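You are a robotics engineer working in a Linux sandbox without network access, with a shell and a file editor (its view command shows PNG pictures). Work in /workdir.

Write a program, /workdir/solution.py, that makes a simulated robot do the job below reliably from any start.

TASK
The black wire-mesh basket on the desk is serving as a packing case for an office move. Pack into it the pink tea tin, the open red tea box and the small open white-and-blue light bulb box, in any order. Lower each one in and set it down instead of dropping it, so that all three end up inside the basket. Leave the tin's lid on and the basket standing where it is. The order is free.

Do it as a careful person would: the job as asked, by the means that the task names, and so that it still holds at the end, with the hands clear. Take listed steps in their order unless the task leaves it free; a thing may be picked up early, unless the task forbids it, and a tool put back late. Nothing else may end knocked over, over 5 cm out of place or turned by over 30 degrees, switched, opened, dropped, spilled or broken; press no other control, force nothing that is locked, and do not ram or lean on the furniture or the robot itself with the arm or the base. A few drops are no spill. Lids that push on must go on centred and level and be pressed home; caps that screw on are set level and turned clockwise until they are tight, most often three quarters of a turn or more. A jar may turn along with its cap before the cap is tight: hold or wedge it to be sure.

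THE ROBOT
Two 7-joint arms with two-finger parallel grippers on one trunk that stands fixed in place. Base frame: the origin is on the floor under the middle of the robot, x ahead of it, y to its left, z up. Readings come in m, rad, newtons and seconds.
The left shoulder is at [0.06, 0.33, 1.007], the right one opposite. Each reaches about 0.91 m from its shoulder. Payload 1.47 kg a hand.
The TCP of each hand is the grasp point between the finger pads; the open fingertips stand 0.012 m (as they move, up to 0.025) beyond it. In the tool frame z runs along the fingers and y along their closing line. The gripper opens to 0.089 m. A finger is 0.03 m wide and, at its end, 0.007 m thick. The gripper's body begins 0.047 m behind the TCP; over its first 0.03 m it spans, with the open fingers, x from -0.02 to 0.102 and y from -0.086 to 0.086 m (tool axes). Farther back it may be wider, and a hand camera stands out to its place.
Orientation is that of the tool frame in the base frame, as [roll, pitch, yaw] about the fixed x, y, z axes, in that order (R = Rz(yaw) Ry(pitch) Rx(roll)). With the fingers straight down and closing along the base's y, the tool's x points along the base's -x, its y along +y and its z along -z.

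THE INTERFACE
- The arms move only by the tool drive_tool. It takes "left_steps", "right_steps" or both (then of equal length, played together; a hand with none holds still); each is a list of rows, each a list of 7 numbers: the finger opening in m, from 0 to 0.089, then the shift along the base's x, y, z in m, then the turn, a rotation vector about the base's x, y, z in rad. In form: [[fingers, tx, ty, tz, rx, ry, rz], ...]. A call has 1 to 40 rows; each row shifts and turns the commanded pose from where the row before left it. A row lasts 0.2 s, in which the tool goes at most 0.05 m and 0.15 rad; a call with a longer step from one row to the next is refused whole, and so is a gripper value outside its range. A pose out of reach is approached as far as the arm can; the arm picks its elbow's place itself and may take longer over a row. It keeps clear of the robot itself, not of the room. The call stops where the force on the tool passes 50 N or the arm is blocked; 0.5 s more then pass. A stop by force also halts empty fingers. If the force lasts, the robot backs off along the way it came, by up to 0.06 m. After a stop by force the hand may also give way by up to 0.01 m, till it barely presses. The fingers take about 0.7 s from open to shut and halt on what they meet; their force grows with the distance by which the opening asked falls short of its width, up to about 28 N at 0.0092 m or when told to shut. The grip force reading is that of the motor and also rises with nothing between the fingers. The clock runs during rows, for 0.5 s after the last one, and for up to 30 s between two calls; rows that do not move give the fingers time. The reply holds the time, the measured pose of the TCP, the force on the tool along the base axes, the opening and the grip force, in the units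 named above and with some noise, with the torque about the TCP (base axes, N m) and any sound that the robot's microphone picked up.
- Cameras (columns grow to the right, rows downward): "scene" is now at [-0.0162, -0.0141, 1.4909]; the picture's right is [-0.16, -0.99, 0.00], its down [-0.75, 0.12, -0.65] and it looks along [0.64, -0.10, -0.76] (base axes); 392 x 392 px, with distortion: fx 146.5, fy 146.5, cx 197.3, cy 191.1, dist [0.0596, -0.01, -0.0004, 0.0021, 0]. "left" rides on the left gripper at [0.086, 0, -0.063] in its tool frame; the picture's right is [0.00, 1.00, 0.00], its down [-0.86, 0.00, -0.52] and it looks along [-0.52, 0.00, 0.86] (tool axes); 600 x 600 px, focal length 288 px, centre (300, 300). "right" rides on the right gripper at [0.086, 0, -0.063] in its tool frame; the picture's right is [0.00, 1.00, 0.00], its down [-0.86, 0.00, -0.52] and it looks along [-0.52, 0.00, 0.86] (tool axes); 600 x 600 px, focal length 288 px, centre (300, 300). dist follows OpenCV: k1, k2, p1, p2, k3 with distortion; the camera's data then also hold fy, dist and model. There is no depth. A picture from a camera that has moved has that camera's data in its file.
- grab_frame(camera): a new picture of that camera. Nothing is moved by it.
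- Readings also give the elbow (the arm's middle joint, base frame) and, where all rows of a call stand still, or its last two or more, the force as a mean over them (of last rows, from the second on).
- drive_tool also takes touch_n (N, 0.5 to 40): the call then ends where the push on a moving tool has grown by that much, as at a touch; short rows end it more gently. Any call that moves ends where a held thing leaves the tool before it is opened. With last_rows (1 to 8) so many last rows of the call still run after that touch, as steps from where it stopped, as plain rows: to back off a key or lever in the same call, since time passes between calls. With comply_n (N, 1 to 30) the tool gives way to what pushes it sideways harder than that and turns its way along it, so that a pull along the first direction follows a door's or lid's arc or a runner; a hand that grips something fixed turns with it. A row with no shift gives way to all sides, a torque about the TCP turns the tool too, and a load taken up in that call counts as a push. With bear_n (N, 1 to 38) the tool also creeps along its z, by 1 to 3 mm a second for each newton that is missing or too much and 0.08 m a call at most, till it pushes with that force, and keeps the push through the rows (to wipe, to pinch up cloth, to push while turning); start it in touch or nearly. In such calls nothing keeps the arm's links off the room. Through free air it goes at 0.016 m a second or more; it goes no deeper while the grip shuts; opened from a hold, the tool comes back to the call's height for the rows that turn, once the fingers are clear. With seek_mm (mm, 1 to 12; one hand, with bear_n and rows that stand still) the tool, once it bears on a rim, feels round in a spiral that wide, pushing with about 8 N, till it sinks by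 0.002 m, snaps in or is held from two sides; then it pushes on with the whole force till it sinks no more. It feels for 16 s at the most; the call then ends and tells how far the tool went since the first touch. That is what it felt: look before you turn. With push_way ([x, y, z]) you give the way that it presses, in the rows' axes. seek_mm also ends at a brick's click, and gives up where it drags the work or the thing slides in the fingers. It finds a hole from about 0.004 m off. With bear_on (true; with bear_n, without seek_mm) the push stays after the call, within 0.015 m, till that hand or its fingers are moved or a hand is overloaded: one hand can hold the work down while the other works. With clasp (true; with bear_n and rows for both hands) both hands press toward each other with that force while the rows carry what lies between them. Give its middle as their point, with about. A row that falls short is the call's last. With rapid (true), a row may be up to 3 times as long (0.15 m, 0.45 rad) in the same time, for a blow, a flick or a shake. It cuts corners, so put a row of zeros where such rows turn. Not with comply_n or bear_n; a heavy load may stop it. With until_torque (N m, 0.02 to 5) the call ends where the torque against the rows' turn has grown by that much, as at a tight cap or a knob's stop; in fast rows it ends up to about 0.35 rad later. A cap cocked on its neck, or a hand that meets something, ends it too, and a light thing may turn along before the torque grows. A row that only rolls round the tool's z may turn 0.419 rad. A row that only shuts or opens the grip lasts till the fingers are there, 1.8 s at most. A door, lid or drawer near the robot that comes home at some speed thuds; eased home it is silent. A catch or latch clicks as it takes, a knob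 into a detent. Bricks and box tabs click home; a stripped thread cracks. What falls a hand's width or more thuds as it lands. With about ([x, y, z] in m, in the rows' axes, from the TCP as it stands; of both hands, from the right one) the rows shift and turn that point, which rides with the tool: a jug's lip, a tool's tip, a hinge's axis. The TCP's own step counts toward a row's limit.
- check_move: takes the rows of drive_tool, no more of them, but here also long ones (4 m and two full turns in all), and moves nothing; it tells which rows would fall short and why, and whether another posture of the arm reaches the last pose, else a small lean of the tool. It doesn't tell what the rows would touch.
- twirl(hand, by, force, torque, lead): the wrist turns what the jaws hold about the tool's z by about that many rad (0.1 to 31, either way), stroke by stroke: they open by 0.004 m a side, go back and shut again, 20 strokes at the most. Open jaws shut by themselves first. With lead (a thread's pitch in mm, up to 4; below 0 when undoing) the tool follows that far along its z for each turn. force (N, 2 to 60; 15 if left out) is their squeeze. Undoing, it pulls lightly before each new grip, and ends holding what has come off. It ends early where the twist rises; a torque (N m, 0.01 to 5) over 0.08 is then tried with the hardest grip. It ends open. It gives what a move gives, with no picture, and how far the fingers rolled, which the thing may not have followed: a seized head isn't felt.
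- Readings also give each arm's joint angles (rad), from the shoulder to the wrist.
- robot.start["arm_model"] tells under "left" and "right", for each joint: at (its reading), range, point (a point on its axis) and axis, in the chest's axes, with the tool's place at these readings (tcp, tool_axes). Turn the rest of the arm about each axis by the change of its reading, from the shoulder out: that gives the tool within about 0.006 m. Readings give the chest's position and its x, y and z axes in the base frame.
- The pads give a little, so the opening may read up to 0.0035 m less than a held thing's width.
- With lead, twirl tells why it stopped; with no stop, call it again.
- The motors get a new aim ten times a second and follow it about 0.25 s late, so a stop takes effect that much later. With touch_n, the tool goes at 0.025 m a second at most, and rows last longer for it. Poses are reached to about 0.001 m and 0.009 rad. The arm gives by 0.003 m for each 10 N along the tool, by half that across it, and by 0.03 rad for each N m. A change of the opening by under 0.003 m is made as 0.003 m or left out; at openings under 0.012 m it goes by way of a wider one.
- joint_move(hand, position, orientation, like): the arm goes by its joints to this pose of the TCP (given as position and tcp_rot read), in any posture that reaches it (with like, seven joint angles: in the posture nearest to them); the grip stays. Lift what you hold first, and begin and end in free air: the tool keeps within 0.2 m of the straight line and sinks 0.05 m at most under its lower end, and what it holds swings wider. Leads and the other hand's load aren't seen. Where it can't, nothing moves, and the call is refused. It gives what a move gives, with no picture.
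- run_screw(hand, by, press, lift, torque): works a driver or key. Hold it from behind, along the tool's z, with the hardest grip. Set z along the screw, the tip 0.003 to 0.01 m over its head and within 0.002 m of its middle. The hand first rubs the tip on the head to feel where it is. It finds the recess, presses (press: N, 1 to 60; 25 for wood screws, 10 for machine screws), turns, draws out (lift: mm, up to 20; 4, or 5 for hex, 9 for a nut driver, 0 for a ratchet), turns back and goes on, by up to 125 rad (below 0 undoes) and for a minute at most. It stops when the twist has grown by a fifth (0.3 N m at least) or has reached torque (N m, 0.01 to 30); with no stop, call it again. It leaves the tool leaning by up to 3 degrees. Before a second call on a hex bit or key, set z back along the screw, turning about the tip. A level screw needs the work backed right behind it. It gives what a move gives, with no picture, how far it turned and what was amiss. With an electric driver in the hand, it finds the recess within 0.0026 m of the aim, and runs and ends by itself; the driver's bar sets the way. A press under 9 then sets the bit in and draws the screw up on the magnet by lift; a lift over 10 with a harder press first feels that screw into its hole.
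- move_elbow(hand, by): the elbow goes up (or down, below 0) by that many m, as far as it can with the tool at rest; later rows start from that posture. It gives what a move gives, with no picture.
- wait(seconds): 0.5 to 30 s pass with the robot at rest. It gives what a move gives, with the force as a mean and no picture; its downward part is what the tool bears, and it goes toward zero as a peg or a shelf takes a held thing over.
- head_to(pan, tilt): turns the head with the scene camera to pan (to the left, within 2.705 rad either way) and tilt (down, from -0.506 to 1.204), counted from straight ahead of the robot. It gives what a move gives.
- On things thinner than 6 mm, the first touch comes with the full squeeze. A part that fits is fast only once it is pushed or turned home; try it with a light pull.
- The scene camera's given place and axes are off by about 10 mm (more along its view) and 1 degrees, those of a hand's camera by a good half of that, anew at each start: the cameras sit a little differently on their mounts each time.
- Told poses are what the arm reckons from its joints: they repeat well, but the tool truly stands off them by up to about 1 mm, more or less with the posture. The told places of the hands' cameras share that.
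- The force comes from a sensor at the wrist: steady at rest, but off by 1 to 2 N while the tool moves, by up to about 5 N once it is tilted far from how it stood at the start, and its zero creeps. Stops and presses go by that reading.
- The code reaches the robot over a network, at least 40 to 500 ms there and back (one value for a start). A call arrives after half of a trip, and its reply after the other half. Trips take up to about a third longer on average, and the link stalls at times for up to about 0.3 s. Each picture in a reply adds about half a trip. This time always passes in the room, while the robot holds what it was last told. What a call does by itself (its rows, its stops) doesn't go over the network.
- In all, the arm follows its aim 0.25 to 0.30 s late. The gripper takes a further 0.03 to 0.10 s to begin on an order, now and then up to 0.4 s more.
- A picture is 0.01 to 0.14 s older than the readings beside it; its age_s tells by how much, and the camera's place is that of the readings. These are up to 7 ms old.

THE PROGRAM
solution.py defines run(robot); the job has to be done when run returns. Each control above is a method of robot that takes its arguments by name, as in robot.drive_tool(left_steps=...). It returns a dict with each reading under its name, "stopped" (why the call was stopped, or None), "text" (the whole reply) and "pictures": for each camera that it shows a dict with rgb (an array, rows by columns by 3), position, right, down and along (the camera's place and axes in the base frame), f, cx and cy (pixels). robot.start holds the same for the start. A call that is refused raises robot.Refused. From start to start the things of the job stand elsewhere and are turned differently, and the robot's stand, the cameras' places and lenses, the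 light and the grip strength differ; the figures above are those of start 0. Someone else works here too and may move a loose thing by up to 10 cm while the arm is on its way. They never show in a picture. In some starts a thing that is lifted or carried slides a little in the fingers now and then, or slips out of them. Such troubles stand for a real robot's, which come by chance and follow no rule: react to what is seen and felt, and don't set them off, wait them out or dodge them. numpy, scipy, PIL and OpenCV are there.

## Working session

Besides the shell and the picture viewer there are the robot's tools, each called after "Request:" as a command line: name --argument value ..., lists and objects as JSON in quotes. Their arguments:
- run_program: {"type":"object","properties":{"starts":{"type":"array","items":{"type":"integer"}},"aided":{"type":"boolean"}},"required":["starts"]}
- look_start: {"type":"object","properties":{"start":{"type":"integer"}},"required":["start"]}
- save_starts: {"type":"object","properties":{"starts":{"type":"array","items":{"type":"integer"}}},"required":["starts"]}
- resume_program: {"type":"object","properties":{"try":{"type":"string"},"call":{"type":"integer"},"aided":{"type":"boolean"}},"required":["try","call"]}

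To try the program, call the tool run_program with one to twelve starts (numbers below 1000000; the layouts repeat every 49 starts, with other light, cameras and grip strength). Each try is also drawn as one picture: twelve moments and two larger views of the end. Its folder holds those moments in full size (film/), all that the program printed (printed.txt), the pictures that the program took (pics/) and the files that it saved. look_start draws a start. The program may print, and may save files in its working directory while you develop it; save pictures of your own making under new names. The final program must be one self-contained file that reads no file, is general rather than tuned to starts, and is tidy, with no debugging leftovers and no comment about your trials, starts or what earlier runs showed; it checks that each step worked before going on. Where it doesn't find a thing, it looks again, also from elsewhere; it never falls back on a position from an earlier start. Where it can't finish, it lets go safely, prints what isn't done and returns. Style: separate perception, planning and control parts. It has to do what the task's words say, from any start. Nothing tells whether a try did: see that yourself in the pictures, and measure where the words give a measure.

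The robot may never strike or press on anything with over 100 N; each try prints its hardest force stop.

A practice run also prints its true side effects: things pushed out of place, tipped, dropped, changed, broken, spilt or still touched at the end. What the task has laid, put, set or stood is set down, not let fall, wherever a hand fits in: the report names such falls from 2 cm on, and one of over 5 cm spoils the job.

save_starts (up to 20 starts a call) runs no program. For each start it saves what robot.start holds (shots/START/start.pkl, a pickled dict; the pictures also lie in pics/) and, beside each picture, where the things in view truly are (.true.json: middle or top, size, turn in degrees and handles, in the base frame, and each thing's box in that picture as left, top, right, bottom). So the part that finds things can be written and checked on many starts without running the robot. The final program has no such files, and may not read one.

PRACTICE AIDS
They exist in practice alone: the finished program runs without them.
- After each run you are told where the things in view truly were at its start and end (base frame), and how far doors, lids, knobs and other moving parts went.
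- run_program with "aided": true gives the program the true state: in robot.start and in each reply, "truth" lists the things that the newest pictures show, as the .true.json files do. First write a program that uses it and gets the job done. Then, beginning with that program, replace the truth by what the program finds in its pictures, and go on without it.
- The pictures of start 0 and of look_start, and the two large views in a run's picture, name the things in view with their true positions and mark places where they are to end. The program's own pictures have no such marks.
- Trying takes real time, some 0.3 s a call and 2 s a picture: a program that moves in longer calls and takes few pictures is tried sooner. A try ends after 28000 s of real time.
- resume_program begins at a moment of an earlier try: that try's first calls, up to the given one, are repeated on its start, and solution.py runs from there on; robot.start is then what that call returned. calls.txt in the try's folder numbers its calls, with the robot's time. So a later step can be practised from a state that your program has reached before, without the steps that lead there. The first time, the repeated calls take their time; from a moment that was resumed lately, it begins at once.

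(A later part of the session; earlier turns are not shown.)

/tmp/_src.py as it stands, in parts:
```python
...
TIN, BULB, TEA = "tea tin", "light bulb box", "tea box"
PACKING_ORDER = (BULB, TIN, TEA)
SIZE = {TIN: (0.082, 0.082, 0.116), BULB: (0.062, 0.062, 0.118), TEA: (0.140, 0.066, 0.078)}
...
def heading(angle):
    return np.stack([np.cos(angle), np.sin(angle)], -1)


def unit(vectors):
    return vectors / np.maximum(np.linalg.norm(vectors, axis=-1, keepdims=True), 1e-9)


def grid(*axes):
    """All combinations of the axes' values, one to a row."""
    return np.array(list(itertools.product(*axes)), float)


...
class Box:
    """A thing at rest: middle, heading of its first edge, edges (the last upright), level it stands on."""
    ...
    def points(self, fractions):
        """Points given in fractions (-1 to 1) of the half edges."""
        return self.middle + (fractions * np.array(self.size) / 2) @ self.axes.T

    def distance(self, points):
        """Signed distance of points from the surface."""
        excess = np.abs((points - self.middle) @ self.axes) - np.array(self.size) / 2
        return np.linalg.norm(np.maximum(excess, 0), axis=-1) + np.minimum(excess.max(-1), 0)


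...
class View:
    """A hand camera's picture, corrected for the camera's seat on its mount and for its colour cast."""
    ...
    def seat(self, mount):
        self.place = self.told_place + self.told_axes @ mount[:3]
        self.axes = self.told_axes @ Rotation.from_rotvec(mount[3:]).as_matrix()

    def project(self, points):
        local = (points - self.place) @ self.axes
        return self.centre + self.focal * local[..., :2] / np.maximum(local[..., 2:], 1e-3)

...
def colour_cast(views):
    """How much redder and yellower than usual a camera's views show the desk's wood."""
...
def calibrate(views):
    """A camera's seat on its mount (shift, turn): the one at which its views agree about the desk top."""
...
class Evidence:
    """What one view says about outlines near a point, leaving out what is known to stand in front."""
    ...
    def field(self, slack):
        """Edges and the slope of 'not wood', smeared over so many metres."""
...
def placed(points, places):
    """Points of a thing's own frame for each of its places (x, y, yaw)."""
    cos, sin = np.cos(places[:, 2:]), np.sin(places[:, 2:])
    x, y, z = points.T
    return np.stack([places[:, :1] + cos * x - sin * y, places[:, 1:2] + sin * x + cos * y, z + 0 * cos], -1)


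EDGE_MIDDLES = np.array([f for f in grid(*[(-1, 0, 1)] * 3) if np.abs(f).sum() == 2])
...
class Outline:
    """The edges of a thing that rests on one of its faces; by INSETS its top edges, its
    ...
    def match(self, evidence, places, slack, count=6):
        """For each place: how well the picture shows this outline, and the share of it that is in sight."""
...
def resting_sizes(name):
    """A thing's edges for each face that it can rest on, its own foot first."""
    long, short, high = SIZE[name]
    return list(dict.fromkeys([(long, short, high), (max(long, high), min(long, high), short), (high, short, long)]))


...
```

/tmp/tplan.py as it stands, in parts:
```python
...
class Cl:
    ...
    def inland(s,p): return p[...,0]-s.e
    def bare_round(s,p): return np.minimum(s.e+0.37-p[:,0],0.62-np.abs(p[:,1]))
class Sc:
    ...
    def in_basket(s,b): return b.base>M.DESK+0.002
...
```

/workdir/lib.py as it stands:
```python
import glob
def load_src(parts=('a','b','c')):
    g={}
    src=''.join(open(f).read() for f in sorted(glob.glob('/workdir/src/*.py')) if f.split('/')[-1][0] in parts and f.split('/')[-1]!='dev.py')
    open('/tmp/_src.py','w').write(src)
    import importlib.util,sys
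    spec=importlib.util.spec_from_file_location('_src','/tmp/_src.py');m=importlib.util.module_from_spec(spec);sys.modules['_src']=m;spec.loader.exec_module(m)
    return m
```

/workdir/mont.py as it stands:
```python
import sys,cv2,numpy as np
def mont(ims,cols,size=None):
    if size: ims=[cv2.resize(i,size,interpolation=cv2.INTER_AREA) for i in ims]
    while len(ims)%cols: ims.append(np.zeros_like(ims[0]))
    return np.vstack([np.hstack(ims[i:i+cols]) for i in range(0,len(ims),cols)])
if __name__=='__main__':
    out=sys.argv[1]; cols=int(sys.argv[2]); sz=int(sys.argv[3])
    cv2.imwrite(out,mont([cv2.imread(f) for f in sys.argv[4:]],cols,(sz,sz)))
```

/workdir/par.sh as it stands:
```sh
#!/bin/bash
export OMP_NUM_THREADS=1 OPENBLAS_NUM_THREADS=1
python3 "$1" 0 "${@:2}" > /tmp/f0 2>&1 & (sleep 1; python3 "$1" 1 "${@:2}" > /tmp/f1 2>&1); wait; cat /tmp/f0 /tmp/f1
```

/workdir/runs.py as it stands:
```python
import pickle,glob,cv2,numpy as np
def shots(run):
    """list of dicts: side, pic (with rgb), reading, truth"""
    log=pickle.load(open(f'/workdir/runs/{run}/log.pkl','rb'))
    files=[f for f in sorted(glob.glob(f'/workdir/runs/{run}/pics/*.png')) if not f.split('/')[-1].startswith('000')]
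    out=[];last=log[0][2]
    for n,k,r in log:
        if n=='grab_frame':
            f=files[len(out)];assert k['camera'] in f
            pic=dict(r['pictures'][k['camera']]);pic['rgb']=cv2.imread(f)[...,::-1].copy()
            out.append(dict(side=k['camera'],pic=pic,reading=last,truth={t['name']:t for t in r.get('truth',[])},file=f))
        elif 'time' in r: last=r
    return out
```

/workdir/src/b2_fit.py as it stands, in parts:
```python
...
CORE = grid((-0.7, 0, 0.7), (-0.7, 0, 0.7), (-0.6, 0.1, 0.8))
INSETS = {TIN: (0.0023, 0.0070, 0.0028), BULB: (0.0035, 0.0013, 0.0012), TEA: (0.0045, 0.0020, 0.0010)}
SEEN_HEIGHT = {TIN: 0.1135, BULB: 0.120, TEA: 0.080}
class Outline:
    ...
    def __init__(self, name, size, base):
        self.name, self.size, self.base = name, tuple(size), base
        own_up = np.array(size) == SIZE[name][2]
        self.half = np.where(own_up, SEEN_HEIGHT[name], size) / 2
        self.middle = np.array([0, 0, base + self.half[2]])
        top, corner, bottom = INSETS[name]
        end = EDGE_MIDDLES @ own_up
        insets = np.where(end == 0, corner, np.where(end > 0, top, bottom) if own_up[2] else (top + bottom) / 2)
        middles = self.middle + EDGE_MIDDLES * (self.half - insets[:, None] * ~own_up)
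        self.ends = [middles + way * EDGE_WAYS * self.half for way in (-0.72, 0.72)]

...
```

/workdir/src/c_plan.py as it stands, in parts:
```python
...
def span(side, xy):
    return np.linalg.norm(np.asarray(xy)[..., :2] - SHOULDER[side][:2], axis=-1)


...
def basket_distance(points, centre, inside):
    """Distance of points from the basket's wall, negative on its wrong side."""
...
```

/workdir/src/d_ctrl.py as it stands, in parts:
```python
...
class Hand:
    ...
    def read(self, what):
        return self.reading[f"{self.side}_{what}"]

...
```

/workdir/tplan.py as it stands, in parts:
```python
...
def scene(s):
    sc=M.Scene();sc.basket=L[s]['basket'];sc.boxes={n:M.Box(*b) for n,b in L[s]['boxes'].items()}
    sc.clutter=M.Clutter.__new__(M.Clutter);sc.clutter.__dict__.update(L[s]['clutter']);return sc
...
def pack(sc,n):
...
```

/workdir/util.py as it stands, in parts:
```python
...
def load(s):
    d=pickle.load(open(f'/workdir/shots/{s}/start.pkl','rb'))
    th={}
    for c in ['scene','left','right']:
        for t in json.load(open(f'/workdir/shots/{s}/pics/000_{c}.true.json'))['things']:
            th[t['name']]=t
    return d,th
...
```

View /workdir/viz/a.png

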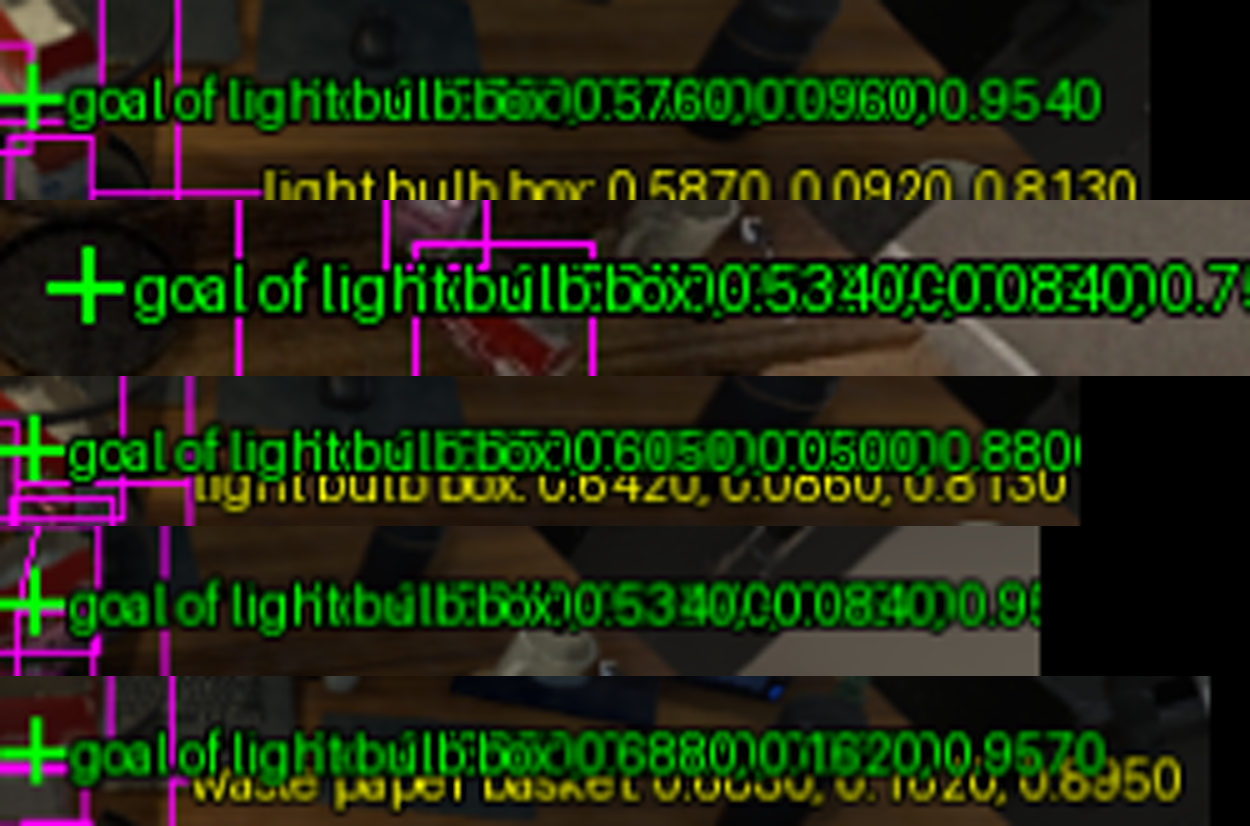

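```bash
cd /workdir && cat > ds2.py <<'E'
import glob,pickle,os,numpy as np,cv2
from runs import shots
from lib import load_src
from mont import mont
M=load_src()
CAL=pickle.load(open('cal2.pkl','rb')) if os.path.exists('cal2.pkl') else {}
def views(run):
    S=shots(run)
    for s in S:
        s['gap']=s['reading'][s['side']+'_finger_gap'];s['view']=M.View(s['pic'],s['gap']);s['tcp']=np.array(s['reading'][s['side']+'_position'])
    for side in M.SIDES:
        if (run,side) not in CAL:
            vs=[s['view'] for s in S[:8] if s['side']==side];CAL[run,side]=(M.calibrate(vs),M.colour_cast(vs));pickle.dump(CAL,open('cal2.pkl','wb'))
        for s in S:
            if s['side']==side: s['view'].seat(CAL[run,side][0]);s['view'].cast=CAL[run,side][1]
    return S
def stage(s,n):
    t=s['truth'].get(n)
    if not t or np.linalg.norm(np.array(t['centre'][:2])-s['tcp'][:2])>0.13 or t['centre'][2]>1.05: return None
    h=s['tcp'][2]-t['foot_top_z'][1]
    return ('in ' if t['foot_top_z'][0]>0.753 else '')+('hover' if 0.08<h<0.135 else 'pre' if 0.015<h<0.06 else 'grasp' if h<0 else 'high')
def draw(im,v,o,place,col=(0,255,0)):
    a,b=[v.project(M.placed(e,np.array([place])))[0] for e in o.ends]
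    for p,q in zip(a,b): cv2.line(im,tuple((p*16).clip(-1e6,1e6).astype(int).tolist()),tuple((q*16).clip(-1e6,1e6).astype(int).tolist()),col,1,cv2.LINE_AA,4)
def gam(im,g=0.6): return (255*(im/255.)**g).astype(np.uint8)
E
cat > t2.py <<'E'
from ds2 import *
ims=[]
for r in ('020_start12','020_start31'):
    S=views(r);seen=set()
    for s in S[8:]:
        st=stage(s,M.TIN);t=s['truth'].get(M.TIN)
        if st in('grasp','pre','in hover') and t['tilt']>80 and st not in seen:
            seen.add(st);print(r,st,t,s['truth'].get('lid'))
            lid=np.array(s['truth']['lid']['centre'][:2])-t['centre'][:2];yaw=np.arctan2(lid[1],lid[0])
            im=gam(s['view'].rgb);draw(im,s['view'],M.Outline(M.TIN,(0.116,0.082,0.082),t['foot_top_z'][0]+0.004*(st[:2]=='in')),(*t['centre'][:2],yaw));ims.append(im[:520,60:540,::-1])
cv2.imwrite('viz/a.png',mont(ims,3))
E
python3 t2.py
```

```text
020_start12 pre {'name': 'tea tin', 'centre': [0.677, -0.435, 0.789], 'size': [0.074, 0.074, 0.113], 'yaw': -93.0, 'tilt': 88, 'foot_top_z': [0.75, 0.828]} {'name': 'lid', 'centre': [0.675, -0.486, 0.791], 'size': [0.082, 0.082, 0.018], 'yaw': -93.0, 'tilt': 88, 'foot_top_z': [0.75, 0.832]}
020_start12 grasp {'name': 'tea tin', 'centre': [0.677, -0.435, 0.789], 'size': [0.074, 0.074, 0.113], 'yaw': -93.0, 'tilt': 88, 'foot_top_z': [0.75, 0.828]} {'name': 'lid', 'centre': [0.675, -0.486, 0.791], 'size': [0.082, 0.082, 0.018], 'yaw': -93.0, 'tilt': 88, 'foot_top_z': [0.75, 0.832]}
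020_start12 in hover {'name': 'tea tin', 'centre': [0.572, -0.093, 0.912], 'size': [0.074, 0.074, 0.113], 'yaw': 92.0, 'tilt': 90, 'foot_top_z': [0.875, 0.949]} {'name': 'lid', 'centre': [0.597, -0.136, 0.912], 'size': [0.082, 0.082, 0.018], 'yaw': 92.0, 'tilt': 90, 'foot_top_z': [0.871, 0.952]}
020_start31 pre {'name': 'tea tin', 'centre': [0.537, -0.378, 0.789], 'size': [0.074, 0.074, 0.113], 'yaw': -105.0, 'tilt': 88, 'foot_top_z': [0.75, 0.828]} {'name': 'lid', 'centre': [0.524, -0.427, 0.791], 'size': [0.082, 0.082, 0.018], 'yaw': -105.0, 'tilt': 88, 'foot_top_z': [0.75, 0.832]}
020_start31 grasp {'name': 'tea tin', 'centre': [0.537, -0.378, 0.789], 'size': [0.074, 0.074, 0.113], 'yaw': -105.0, 'tilt': 88, 'foot_top_z': [0.75, 0.828]} {'name': 'lid', 'centre': [0.524, -0.427, 0.791], 'size': [0.082, 0.082, 0.018], 'yaw': -105.0, 'tilt': 88, 'foot_top_z': [0.75, 0.832]}
020_start31 in hover {'name': 'tea tin', 'centre': [0.518, 0.044, 0.912], 'size': [0.074, 0.074, 0.113], 'yaw': -179.0, 'tilt': 90, 'foot_top_z': [0.875, 0.949]} {'name': 'lid', 'centre': [0.517, 0.095, 0.912], 'size': [0.082, 0.082, 0.018], 'yaw': -179.0, 'tilt': 90, 'foot_top_z': [0.871, 0.952]}
```

View /workdir/viz/a.png

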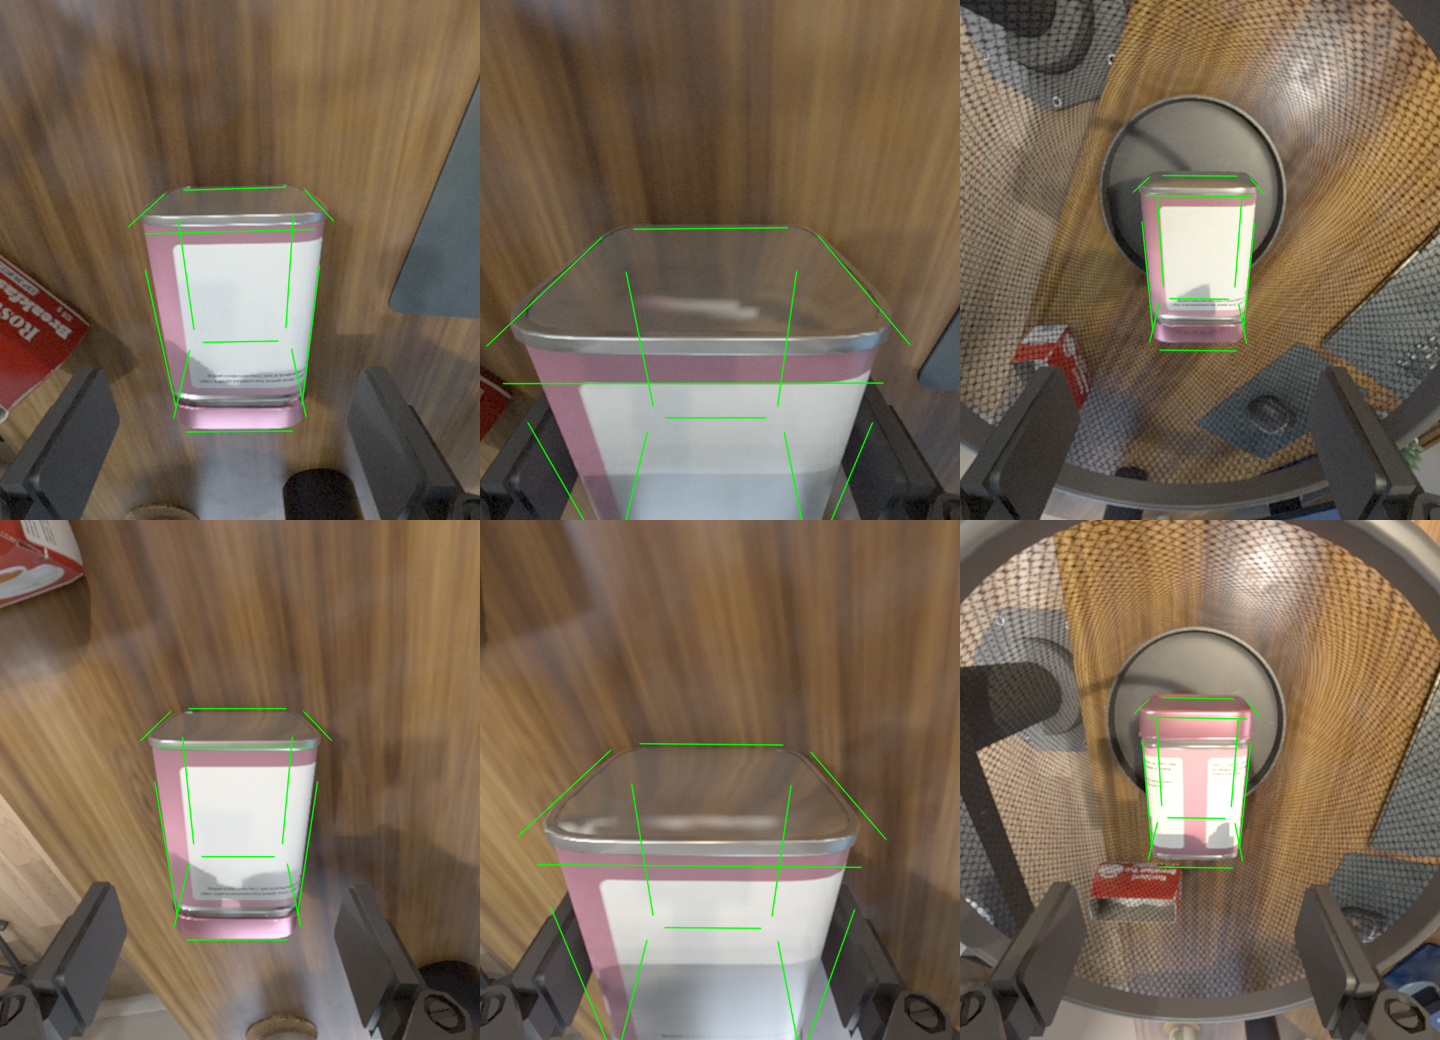

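```bash
cd /workdir && cat > t3.py <<'E'
from ds2 import *
import sys,itertools
D=[]
for r in sorted(glob.glob('runs/020_*'))[:12]:
    r=r[5:];S=views(r);n=0
    for s in S[8:]:
        st=stage(s,M.TIN);t=s['truth'].get(M.TIN)
        if st and t['tilt']>80 and 'lid' in s['truth'] and s['reading'][s['side']+'_gripper_force']<5 and n<9:
            tea=s['truth'].get(M.TEA)
            if tea and tea['centre'][2]>0.9: continue
            lid=np.array(s['truth']['lid']['centre'][:2])-t['centre'][:2];yaw=np.arctan2(lid[1],lid[0]);n+=1
            base=0.873 if st[:2]=='in' else 0.75;c=np.array(t['centre'][:2])+0.0015*M.heading(yaw)
            e=M.Evidence(s['view'],np.r_[c,base+0.04]);f=e.field(0.001).astype(np.float16)
            v=s['view'];v.__dict__.pop('edges');v.__dict__.pop('colours');e.smeared=None;e.slack=None
            D.append((st,np.r_[c,yaw],base,v,e.mask,e.scale,f,r))
pickle.dump([(a,b,c,(v.place,v.axes,v.focal,v.centre),m,sc,f,r) for a,b,c,v,m,sc,f,r in D],open('/tmp/lying.pkl','wb'));print(len(D))
E
time python3 t3.py; cat > t4.py <<'E'
from ds2 import *
import itertools,collections
D=pickle.load(open('/tmp/lying.pkl','rb'))
def ev(d):
    v=M.View.__new__(M.View);v.place,v.axes,v.focal,v.centre=d[3];e=M.Evidence.__new__(M.Evidence);e.view=v;e.mask=d[4];e.scale=d[5];e.slack=0.001;e.smeared=d[6].astype(np.float32);return e
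def outline(base,dz,end,corner,half):
    o=M.Outline(M.TIN,(0.116,0.082,0.082),base);o.half=np.array([half,0.041,0.041]);o.middle=np.array([0,0,base+0.041-dz]);up=np.array([1,0,0],bool)
    ins=np.where(M.EDGE_MIDDLES@up==0,corner,end);mid=o.middle+M.EDGE_MIDDLES*(o.half-ins[:,None]*~up);o.ends=[mid+w*M.EDGE_WAYS*o.half for w in(-0.72,0.72)];return o
P=list(itertools.product((0,0.002,0.003,0.004),(0.0025,0.004,0.0055),(0.007,0.0085,0.01),(0.0555,0.0568,0.058)))
R=np.zeros((len(P),len(D)));E=np.zeros((len(P),len(D)))
steps=M.grid(np.arange(-4,5)*0.001,np.arange(-4,5)*0.001,(0,))
for j,d in enumerate(D):
    e=ev(d)
    for i,p in enumerate(P):
        m,s=outline(d[2],*p).match(e,d[1]+steps,0.001,10);k=m.argmax();R[i,j]=m[k]/(s[k]+0.1);E[i,j]=np.linalg.norm(steps[k])
st=np.array([d[0] for d in D]);names=sorted(set(st));print(names,[int((st==n).sum()) for n in names])
for i in [P.index((0,0.0025,0.007,0.0568))]+list(np.argsort(-R.mean(1))[:8]): print(P[i],round(R[i].mean(),3),'err',round(E[i].mean()*1000,1),[(round(R[i,st==n].mean(),2),round(R[i,st==n].min(),2)) for n in names].__repr__().replace('np.float64',''))
E
time python3 t4.py
```

```text
94
[np.str_('grasp'), np.str_('high'), np.str_('hover'), np.str_('in high'), np.str_('in hover'), np.str_('pre')] [15, 18, 30, 7, 7, 17]
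(0, 0.0025, 0.007, 0.0568) 0.975 err 2.4 [((0.65), (0.46)), ((1.0), (0.89)), ((1.1), (0.8)), ((0.93), (0.87)), ((0.97), (0.91)), ((1.04), (0.68))]
(0, 0.0055, 0.007, 0.058) 1.001 err 2.2 [((0.72), (0.59)), ((1.03), (0.91)), ((1.1), (0.84)), ((0.95), (0.87)), ((1.0), (0.92)), ((1.06), (0.78))]
(0.002, 0.004, 0.007, 0.058) 0.996 err 2.1 [((0.75), (0.58)), ((1.02), (0.88)), ((1.07), (0.82)), ((0.93), (0.85)), ((0.97), (0.92)), ((1.1), (0.9))]
(0, 0.004, 0.007, 0.0568) 0.986 err 2.5 [((0.66), (0.43)), ((0.99), (0.89)), ((1.1), (0.84)), ((0.93), (0.88)), ((1.02), (0.95)), ((1.08), (0.68))]
(0, 0.004, 0.007, 0.058) 0.983 err 2.3 [((0.66), (0.43)), ((1.04), (0.9)), ((1.1), (0.81)), ((0.95), (0.87)), ((0.96), (0.85)), ((1.03), (0.7))]
(0.003, 0.004, 0.007, 0.058) 0.979 err 2.1 [((0.79), (0.66)), ((1.0), (0.88)), ((1.03), (0.82)), ((0.92), (0.84)), ((0.96), (0.86)), ((1.06), (0.92))]
(0, 0.0025, 0.007, 0.0568) 0.975 err 2.4 [((0.65), (0.46)), ((1.0), (0.89)), ((1.1), (0.8)), ((0.93), (0.87)), ((0.97), (0.91)), ((1.04), (0.68))]
(0.003, 0.0025, 0.007, 0.058) 0.974 err 2.1 [((0.73), (0.51)), ((1.02), (0.88)), ((1.04), (0.78)), ((0.92), (0.84)), ((0.91), (0.86)), ((1.08), (0.96))]
(0.002, 0.0025, 0.007, 0.058) 0.972 err 2.3 [((0.69), (0.48)), ((1.03), (0.87)), ((1.05), (0.76)), ((0.92), (0.86)), ((0.91), (0.86)), ((1.08), (0.87))]
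real	0m31.557s
user	0m29.894s
sys	0m2.790s

real	0m7.892s
user	0m7.947s
sys	0m0.140s
```

```bash
cd /workdir && python3 - <<'E'
p='src/b2_fit.py';s=open(p).read()
old=s[s.index("INSETS = {TIN"):s.index("        middles = self.middle")]
new='''# For each thing, standing and lying, as pictures show it: its own height; how far its top edges, its
# long corners and its bottom edges lie within its hull; how far its middle is sunk below the hull's.
OUTLINES = {(TIN, True): (0.1135, 0.0023, 0.0070, 0.0028, 0.0), (TIN, False): (0.116, 0.0040, 0.0070, 0.0040, 0.0025),
            (BULB, True): (0.120, 0.0035, 0.0013, 0.0012, 0.0), (BULB, False): (0.120, 0.0024, 0.0013, 0.0024, 0.0),
            (TEA, True): (0.080, 0.0045, 0.0020, 0.0010, 0.0), (TEA, False): (0.080, 0.0028, 0.0020, 0.0028, 0.0)}


class Outline:
    """The edges of a thing that rests on one of its faces."""

    def __init__(self, name, size, base):
        self.size, self.base = tuple(size), base
        own_up = np.array(size) == SIZE[name][2]
        height, top, corner, bottom, sunk = OUTLINES[name, bool(own_up[2])]
        self.half = np.where(own_up, height, size) / 2
        self.middle = np.array([0, 0, base + self.half[2] - sunk])
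        end = EDGE_MIDDLES @ own_up
        insets = np.select([end > 0, end < 0], [top, bottom], corner)
'''
s=s.replace(old,new);open(p,'w').write(s)
E
python3 - <<'E'
import glob,re,collections
Q=collections.defaultdict(list)
for f in glob.glob('/workdir/runs/020*/dev.txt'):
    L=open(f).read().split('\n')
    for i,(a,b) in enumerate(zip(L,L[1:])):
        m=re.search(r'locate \[(.*)\] -> \[Box\(.*h([\d.]+),b([\d.]+)\),([\d.]+),([\d.-]+)\]',a)
        if m and 'refit' in b:
            last=any('close_on' in x for x in L[i+2:i+4]) and not any('refit' in x for x in L[i+2:i+4])
            Q[m[1],m[2],float(m[3])>0.753,last,'True' in b].append((float(m[5]),float(m[4])))
        elif m: Q['neighbour',m[1],float(m[4])>0.015].append((float(m[5]),float(m[4])))
for k in sorted(Q,key=str):
    v=sorted(Q[k]);print(k,len(v),'q',[x[0] for x in v[:4]],v[-1][0],'dmax',max(x[1] for x in v))
E
```

```text
('light bulb box', '0.118', False, False, False) 4 q [0.977, 0.981, 1.01, 1.068] 1.068 dmax 0.098
('light bulb box', '0.118', False, False, True) 29 q [0.755, 0.775, 0.818, 0.82] 1.091 dmax 0.002
('light bulb box', '0.118', False, True, True) 13 q [0.694, 0.735, 0.826, 0.875] 1.106 dmax 0.003
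('light bulb box', '0.118', True, False, True) 14 q [0.56, 0.615, 0.619, 0.63] 0.757 dmax 0.003
('neighbour', 'tea box', False) 76 q [0.012, 0.03, 0.04, 0.05] 1.261 dmax 0.015
('neighbour', 'tea box', True) 23 q [0.0, 0.0, 0.0, 0.0] 0.608 dmax 0.147
('tea box', '0.078', False, False, False) 4 q [0.536, 1.015, 1.121, 1.191] 1.191 dmax 0.083
('tea box', '0.078', False, False, True) 39 q [0.8, 0.803, 0.808, 0.818] 1.334 dmax 0.006
('tea box', '0.078', False, True, True) 14 q [0.751, 0.869, 0.882, 0.895] 1.186 dmax 0.006
('tea box', '0.078', True, False, True) 12 q [0.605, 0.687, 0.724, 0.746] 0.992 dmax 0.007
('tea tin', '0.082', False, False, False) 3 q [0.387, 0.432, 0.443] 0.443 dmax 0.012
('tea tin', '0.082', False, False, True) 60 q [0.714, 0.832, 0.85, 0.868] 1.343 dmax 0.013
('tea tin', '0.082', False, True, True) 19 q [0.485, 0.488, 0.491, 0.507] 1.01 dmax 0.012
('tea tin', '0.082', True, False, True) 12 q [0.894, 0.897, 0.913, 0.928] 1.077 dmax 0.004
('tea tin', '0.116', False, False, True) 24 q [0.871, 1.142, 1.144, 1.148] 1.566 dmax 0.004
('tea tin', '0.116', False, True, True) 12 q [0.909, 0.957, 1.091, 1.125] 1.454 dmax 0.001
```

```bash
cd /workdir && cat > tplan2.py <<'E'
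import sys
from tplan import *
par=int(sys.argv[1]);mode=sys.argv[2];names=[M.PACKING_ORDER[int(c)] for c in sys.argv[3]];rng=np.random.default_rng(par+int(sys.argv[4]))
def legal(sc,n,b,gap=0.005):
    p=b.points(M.grid(np.linspace(-1,1,7),np.linspace(-1,1,7),(-1,1)))
    if M.basket_distance(p,sc.basket,False).min()<gap: return False
    if any(o.distance(p).min()<gap for k,o in sc.boxes.items() if k!=n and not sc.in_basket(o)): return False
    return sc.clutter.inland(b.middle)>0.015 and sc.clutter.bare_round(p).min()>0
bad=0;tot=0
for s in list(L)[par::2]:
  for n in names:
    sc=scene(s);b=sc.boxes[n]
    for k in M.PACKING_ORDER[:M.PACKING_ORDER.index(n)]:
        sc.boxes[k]=M.Box(*sc.basket,0.0,M.SIZE[k],M.BASKET_FLOOR) if k==M.BULB else M.Box(*sc.basket,0.0,(0.116,0.082,0.082),0.873)
    for k in range(300):
        if mode=='move':
            d=rng.uniform(.04,.10)*M.heading(rng.uniform(0,6.3));nb=M.replace(b,x=b.x+d[0],y=b.y+d[1])
        elif mode=='near':
            d=rng.uniform(.04,.10)*M.unit(sc.basket-b.xy+rng.normal(size=2)*.03);nb=M.replace(b,x=b.x+d[0],y=b.y+d[1])
        else:
            d=rng.uniform(.0,.12)*M.heading(rng.uniform(0,6.3));sz=M.resting_sizes(n);nb=M.Box(b.x+d[0],b.y+d[1],rng.uniform(0,3.14),sz[rng.integers(1,len(sz))])
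        if legal(sc,n,nb): break
    else: continue
    sc.boxes[n]=nb;res=pack(sc,n);tot+=1;lid=n==M.TIN and (M.SHIFT,True) in res[2]
    if not res[1] or lid or '-v' in sys.argv:
        bad+=not res[1];print(s,n[-6:],np.round([nb.x,nb.y,nb.yaw],3),nb.size[2],'bk',sc.basket.round(2),round(np.linalg.norm(nb.xy-sc.basket),3),'span',[round(float(M.span(a,nb.xy)),2) for a in M.SIDES],res[0],flush=True)
print('bad',bad,'of',tot)
E
time ./par.sh tplan2.py lie 0 10 -v | cut -c1-260
```

```text
0 lb box [0.499 0.414 2.601] 0.062 bk [ 0.54 -0.08] 0.5 span [0.45, 0.86]  [l turn p-0.65 d20 a35 r25/63 c4.8 @0.44,0.14 1s] [r pack p+0.25 d32 a0 r32/23 c0.9 0s]
2 lb box [0.535 0.117 0.427] 0.062 bk [ 0.64 -0.13] 0.268 span [0.52, 0.65]  [l turn p-0.65 d20 a35 r25/21 c5.0 @0.54,0.10 1s] [r pack p+0.25 d32 a0 r32/22 c1.1 0s]
4 lb box [0.607 0.141 1.336] 0.062 bk [ 0.54 -0.19] 0.34 span [0.58, 0.72]  [l turn p-0.65 d20 a35 r25/78 c4.7 @0.50,0.06 1s] [r pack p+0.25 d32 a0 r43/23 c0.8 0s]
6 lb box [0.538 0.309 1.062] 0.062 bk [0.65 0.19] 0.159 span [0.48, 0.8]  [l turn p-0.65 d20 a35 r2/78 c7.7 @0.56,0.44 1s] [l pack p+0.25 d32 a0 r43/18 c0.9 0s]
8 lb box [0.578 0.184 2.597] 0.062 bk [ 0.64 -0.07] 0.264 span [0.54, 0.73]  [l shift p+0.00 d24 a0 r26/26 c10.7 @0.50,0.16 2s] [l turn p-0.65 d20 a35 r25/30 c5.1 @0.50,0.14 1s] [r pack p+0.25 d32 a0 r26/22 c1.2 0s]
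10 lb box [0.545 0.322 2.341] 0.062 bk [0.69 0.16] 0.213 span [0.49, 0.81]  [l shift p+0.00 d32 a0 r18/18 c11.0 @0.54,0.40 1s] [l turn p+0.65 d20 a-35 r25/49 c5.3 @0.54,0.44 1s] [l pack p+0.00 d32 a0 r74/9 c1.3 0s]
12 lb box [0.64  0.336 0.71 ] 0.062 bk [ 0.56 -0.09] 0.435 span [0.58, 0.88]  [l shift p+0.00 d32 a0 r18/18 c10.7 @0.50,0.18 2s] [l turn p+0.65 d20 a-35 r25/49 c5.0 @0.50,0.14 1s] [r pack p+0.25 d32 a0 r29/23 c1.1 0s]
14 lb box [0.454 0.098 3.045] 0.062 bk [ 0.53 -0.21] 0.318 span [0.46, 0.58]  [l turn p-0.65 d20 a35 r25/27 c4.7 @0.52,0.06 2s] [r pack p+0.25 d32 a0 r52/23 c0.8 0s]
16 lb box [0.554 0.575 0.887] 0.062 bk [0.56 0.25] 0.321 span [0.55, 1.03]  [l shift p+0.00 d32 a0 r18/18 c10.7 @0.56,0.58 1s] [l turn p-0.65 d20 a35 r25/78 c4.8 @0.56,0.60 1s] [l pack p+0.25 d32 a0 r71/19 c0.9 0s]
18 lb box [0.449 0.2   2.731] 0.062 bk [ 0.55 -0.08] 0.3 span [0.41, 0.66]  [l turn p-0.65 d20 a35 r25/78 c4.9 @0.48,0.16 2s] [l pack p+0.00 d24 a0 r37/19 c1.0 0s]
20 lb box [0.6   0.44  0.469] 0.062 bk [0.63 0.05] 0.391 span [0.55, 0.94]  [l shift p+0.00 d24 a0 r26/26 c10.7 @0.60,0.44 1s] [l turn p-0.65 d20 a35 r25/78 c5.0 @0.60,0.42 1s] [l pack p+0.25 d32 a0 r71/22 c1.0 0s]
22 lb box [0.407 0.37  1.202] 0.062 bk [0.59 0.12] 0.31 span [0.35, 0.78]  [l turn p-0.65 d20 a35 r25/78 c4.7 @0.48,0.40 1s] [l pack p+0.25 d32 a0 r71/23 c0.8 0s]
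24 lb box [0.561 0.348 2.437] 0.062 bk [0.55 0.  ] 0.347 span [0.5, 0.84]  [l turn p-0.65 d20 a35 r25/78 c4.8 @0.58,0.32 1s] [l pack p+0.25 d32 a0 r71/23 c0.9 0s]
26 lb box [0.539 0.058 1.435] 0.062 bk [ 0.63 -0.16] 0.239 span [0.55, 0.62]  [l turn p+0.65 d20 a-35 r25/49 c4.7 @0.52,0.06 2s] [r pack p+0.25 d32 a0 r47/20 c0.8 0s]
28 lb box [0.411 0.276 1.172] 0.062 bk [0.57 0.02] 0.302 span [0.36, 0.7]  [l turn p-0.65 d20 a35 r25/78 c4.8 @0.48,0.30 1s] [l pack p+0.25 d32 a0 r71/23 c0.9 0s]
30 lb box [0.669 0.391 0.732] 0.062 bk [0.67 0.13] 0.263 span [0.61, 0.94]  [l shift p+0.00 d32 a0 r18/18 c10.8 @0.64,0.42 2s] [l turn p-0.65 d20 a35 r25/78 c5.1 @0.64,0.46 1s] [l pack p+0.25 d32 a0 r71/18 c1.2 0s]
32 lb box [0.665 0.427 1.434] 0.062 bk [0.51 0.17] 0.303 span [0.61, 0.97]  [l turn p-0.65 d20 a35 r25/78 c4.8 @0.64,0.46 1s] [l pack p+0.25 d32 a0 r71/23 c0.8 0s]
34 lb box [0.506 0.542 1.415] 0.062 bk [0.58 0.35] 0.203 span [0.49, 0.98]  [l turn p-0.65 d20 a35 r25/78 c4.8 @0.50,0.60 1s] [l pack p+0.25 d32 a0 r49/23 c0.9 0s]
39 lb box [0.555 0.183 0.216] 0.062 bk [ 0.59 -0.22] 0.401 span [0.52, 0.71]  [l turn p-0.65 d20 a35 r25/78 c4.7 @0.54,0.04 2s] [r pack p+0.25 d32 a0 r27/20 c0.8 0s]
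bad 0 of 19
1 lb box [0.496 0.538 1.889] 0.062 bk [0.55 0.23] 0.31 span [0.48, 0.97]  [l turn p-0.65 d20 a35 r25/78 c4.7 @0.54,0.58 1s] [l pack p+0.25 d32 a0 r71/20 c0.8 0s]
3 lb box [0.487 0.361 2.915] 0.062 bk [0.57 0.04] 0.329 span [0.43, 0.81]  [l turn p-0.65 d20 a35 r25/78 c4.8 @0.52,0.36 1s] [l pack p+0.25 d32 a0 r71/23 c0.9 0s]
5 lb box [0.546 0.388 2.978] 0.062 bk [0.57 0.07] 0.322 span [0.49, 0.87]  [l turn p-0.65 d20 a35 r25/78 c4.8 @0.58,0.38 1s] [l pack p+0.25 d32 a0 r71/23 c0.9 0s]
7 lb box [0.445 0.596 1.606] 0.062 bk [0.6  0.17] 0.453 span [0.47, 1.0]  [l turn p-0.65 d20 a35 r25/78 c4.7 @0.54,0.60 1s] [l pack p+0.25 d32 a0 r71/22 c0.8 0s]
9 lb box [0.539 0.492 0.433] 0.062 bk [0.54 0.03] 0.459 span [0.51, 0.95]  [l shift p+0.00 d32 a0 r18/18 c10.7 @0.54,0.54 1s] [l turn p-0.65 d20 a35 r25/78 c4.8 @0.54,0.50 1s] [l pack p+0.25 d32 a0 r71/23 c0.9 0s]
11 lb box [0.458 0.136 1.609] 0.062 bk [ 0.6  -0.14] 0.306 span [0.44, 0.61]  [l turn p+0.65 d20 a-35 r25/49 c4.8 @0.50,0.10 1s] [r pack p+0.25 d32 a0 r38/23 c0.9 0s]
13 lb box [0.438 0.199 3.08 ] 0.062 bk [ 0.57 -0.05] 0.283 span [0.4, 0.65]  [l turn p-0.65 d20 a35 r25/78 c4.9 @0.50,0.18 1s] [l pack p+0.00 d24 a0 r25/19 c1.0 0s]
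15 lb box [0.642 0.209 1.519] 0.062 bk [ 0.6  -0.14] 0.349 span [0.59, 0.79]  [l turn p-0.65 d20 a35 r25/66 c5.0 @0.54,0.10 1s] [r pack p+0.25 d32 a0 r35/23 c1.0 0s]
17 lb box [0.496 0.21  0.739] 0.062 bk [ 0.6  -0.09] 0.32 span [0.45, 0.69]  [l turn p-0.65 d20 a35 r25/78 c4.8 @0.48,0.12 1s] [r pack p+0.25 d32 a0 r31/23 c0.9 0s]
19 lb box [0.535 0.485 0.404] 0.062 bk [0.57 0.28] 0.209 span [0.5, 0.94]  [l turn p-0.65 d20 a35 r25/78 c4.9 @0.56,0.54 1s] [l pack p+0.25 d32 a0 r60/23 c0.9 0s]
21 lb box [0.555 0.258 0.261] 0.062 bk [ 0.63 -0.09] 0.359 span [0.5, 0.77]  [l turn p-0.65 d20 a35 r25/78 c5.2 @0.54,0.14 2s] [r pack p+0.25 d32 a0 r29/23 c1.3 0s]
23 lb box [0.578 0.441 2.83 ] 0.062 bk [0.63 0.17] 0.272 span [0.53, 0.93]  [l shift p+0.00 d32 a0 r18/18 c10.7 @0.58,0.46 1s] [l turn p-0.65 d20 a35 r25/78 c4.7 @0.58,0.50 1s] [l pack p+0.25 d32 a0 r71/20 c0.8 0s]
25 lb box [0.618 0.405 0.63 ] 0.062 bk [0.58 0.1 ] 0.311 span [0.56, 0.92]  [l shift p+0.00 d32 a0 r18/18 c10.7 @0.62,0.38 1s] [l turn p-0.65 d20 a35 r25/78 c4.8 @0.62,0.40 1s] [l pack p+0.25 d32 a0 r71/23 c0.8 0s]
27 lb box [0.482 0.284 1.444] 0.062 bk [0.67 0.11] 0.254 span [0.42, 0.75]  [l turn p-0.65 d20 a35 r25/78 c5.1 @0.54,0.34 1s] [l pack p+0.25 d32 a0 r45/18 c1.2 0s]
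29 lb box [0.595 0.274 0.107] 0.062 bk [ 0.62 -0.09] 0.364 span [0.54, 0.81]  [r turn p+0.65 d20 a-35 r25/31 c5.7 @0.66,-0.34 0s] [r pack p+0.25 d32 a0 r38/23 c0.9 0s]
31 lb box [0.467 0.485 0.542] 0.062 bk [0.52 0.05] 0.442 span [0.44, 0.91]  [l turn p-0.65 d20 a35 r25/78 c4.8 @0.50,0.50 1s] [l pack p+0.25 d32 a0 r71/23 c0.9 0s]
33 lb box [0.575 0.432 1.464] 0.062 bk [0.61 0.05] 0.384 span [0.52, 0.92]  [l turn p-0.65 d20 a35 r25/78 c4.9 @0.54,0.44 1s] [l pack p+0.25 d32 a0 r71/23 c0.9 0s]
35 lb box [0.59  0.137 0.614] 0.062 bk [ 0.51 -0.05] 0.207 span [0.56, 0.71]  [l turn p-0.65 d20 a35 r25/66 c4.7 @0.44,0.18 1s] [l pack p+0.00 d24 a0 r45/19 c0.8 0s]
bad 0 of 18
real	0m37.478s
user	1m5.622s
sys	0m0.092s
```

```bash
cd /workdir && ls && wc -l src/* && cat build.sh && cat src/a_head.py
```

```text
__pycache__
build.sh
cal.py
cal2.pkl
ds.py
ds2.py
e_stub.py
exp1.py
exp2.py
exp3.py
exp4.py
exp5.py
exp6.py
exp7.py
exp8.py
exp9.py
explib.py
fk.py
layouts.pkl
lib.py
mkscenes.py
mock0.py
mont.py
mounts.pkl
old
par.sh
pics
runs
runs.py
scenes0.pkl
scenes1.pkl
shots
solution.py
src
start0
summ.py
t1.py
t2.py
t3.py
t4.py
tarm.py
tarm2.py
tclut.py
tcol.py
tfind.py
tfit.py
theld.py
tlie.py
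tmarg.py
tmem.py
tmoved.py
tout.py
tover.py
tplan.py
tplan2.py
tplan3.py
tring.py
trk.py
tshape.py
tslip.py
util.py
varm.py
viz
   98 src/a_head.py
  171 src/b1_view.py
  123 src/b2_fit.py
  111 src/b3_find.py
  145 src/b4_scene.py
  491 src/c_plan.py
  130 src/d_ctrl.py
   54 src/dev.py
  204 src/e_job.py
 1527 total
#!/bin/bash
cd /workdir; cat src/a_head.py src/b*.py src/c_plan.py src/d_ctrl.py src/e_job.py "$@" > solution.py; python3 -m py_compile solution.py && wc -l solution.py
"""Packs the tea tin, the light bulb box and the tea box into the mesh basket.

The tin and the bulb box are stood side by side on the basket's floor and the tea
box is laid on top of them, since the hand cannot bring the low tea box down to
the floor without the wrist meeting the rim. A thing that the packing arm cannot
reach is first set down, by the other arm, on a free part of the desk.

Parts: measures, perception, planning, control, the job.
"""
import itertools
from dataclasses import dataclass, replace
from functools import cached_property

import cv2
import numpy as np
from scipy import ndimage
from scipy.optimize import least_squares
from scipy.spatial.transform import Rotation

# =============================================================================
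# Measures (metres, radians, base frame)
# =============================================================================

DESK = 0.75
BASKET_FLOOR = DESK + 0.005
BASKET_RIM = DESK + 0.29
FOOT_RADIUS, RIM_RADIUS = 0.106, 0.127

TIN, BULB, TEA = "tea tin", "light bulb box", "tea box"
PACKING_ORDER = (BULB, TIN, TEA)
SIZE = {TIN: (0.082, 0.082, 0.116), BULB: (0.062, 0.062, 0.118), TEA: (0.140, 0.066, 0.078)}

SIDES = ("left", "right")
OUTWARD = {"left": 1.0, "right": -1.0}
SHOULDER = {side: np.array([0.06, 0.33 * OUTWARD[side], 1.007]) for side in SIDES}
UPPER_ARM, FOREARM, FOREARM_KINK, FOREARM_SAG = 0.2977, 0.3512, 0.22, 0.08
WRIST_BACK, WRIST_ASIDE, ARM_RADIUS = 0.247, 0.076, 0.048
FULL_OPENING, FINGERTIP = 0.089, 0.02
CAMERA_ON_TOOL = np.array([0.086, 0.0, -0.063])
CAMERA_AXES = np.array([[0.0, -0.855, -0.518], [1.0, 0.0, 0.0], [0.0, -0.518, 0.855]])


def wrap(angle, period=2 * np.pi):
    """The equivalent of an angle that is nearest to zero."""
    return (angle + period / 2) % period - period / 2


def heading(angle):
    return np.stack([np.cos(angle), np.sin(angle)], -1)


def unit(vectors):
    return vectors / np.maximum(np.linalg.norm(vectors, axis=-1, keepdims=True), 1e-9)


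def grid(*axes):
    """All combinations of the axes' values, one to a row."""
    return np.array(list(itertools.product(*axes)), float)


@dataclass(frozen=True)
class Box:
    """A thing at rest: middle, heading of its first edge, edges (the last upright), level it stands on."""
    x: float
    y: float
    yaw: float
    size: tuple
    base: float = DESK

    @property
    def xy(self):
        return np.array([self.x, self.y])

    @property
    def top(self):
        return self.base + self.size[2]

    @property
    def middle(self):
        return np.array([self.x, self.y, self.base + self.size[2] / 2])

    @property
    def axes(self):
        c, s = np.cos(self.yaw), np.sin(self.yaw)
        return np.array([[c, -s, 0], [s, c, 0], [0, 0, 1]])

    def points(self, fractions):
        """Points given in fractions (-1 to 1) of the half edges."""
        return self.middle + (fractions * np.array(self.size) / 2) @ self.axes.T

    def distance(self, points):
        """Signed distance of points from the surface."""
        excess = np.abs((points - self.middle) @ self.axes) - np.array(self.size) / 2
        return np.linalg.norm(np.maximum(excess, 0), axis=-1) + np.minimum(excess.max(-1), 0)


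CORNERS = grid((-1, 1), (-1, 1), (-1, 1))
```

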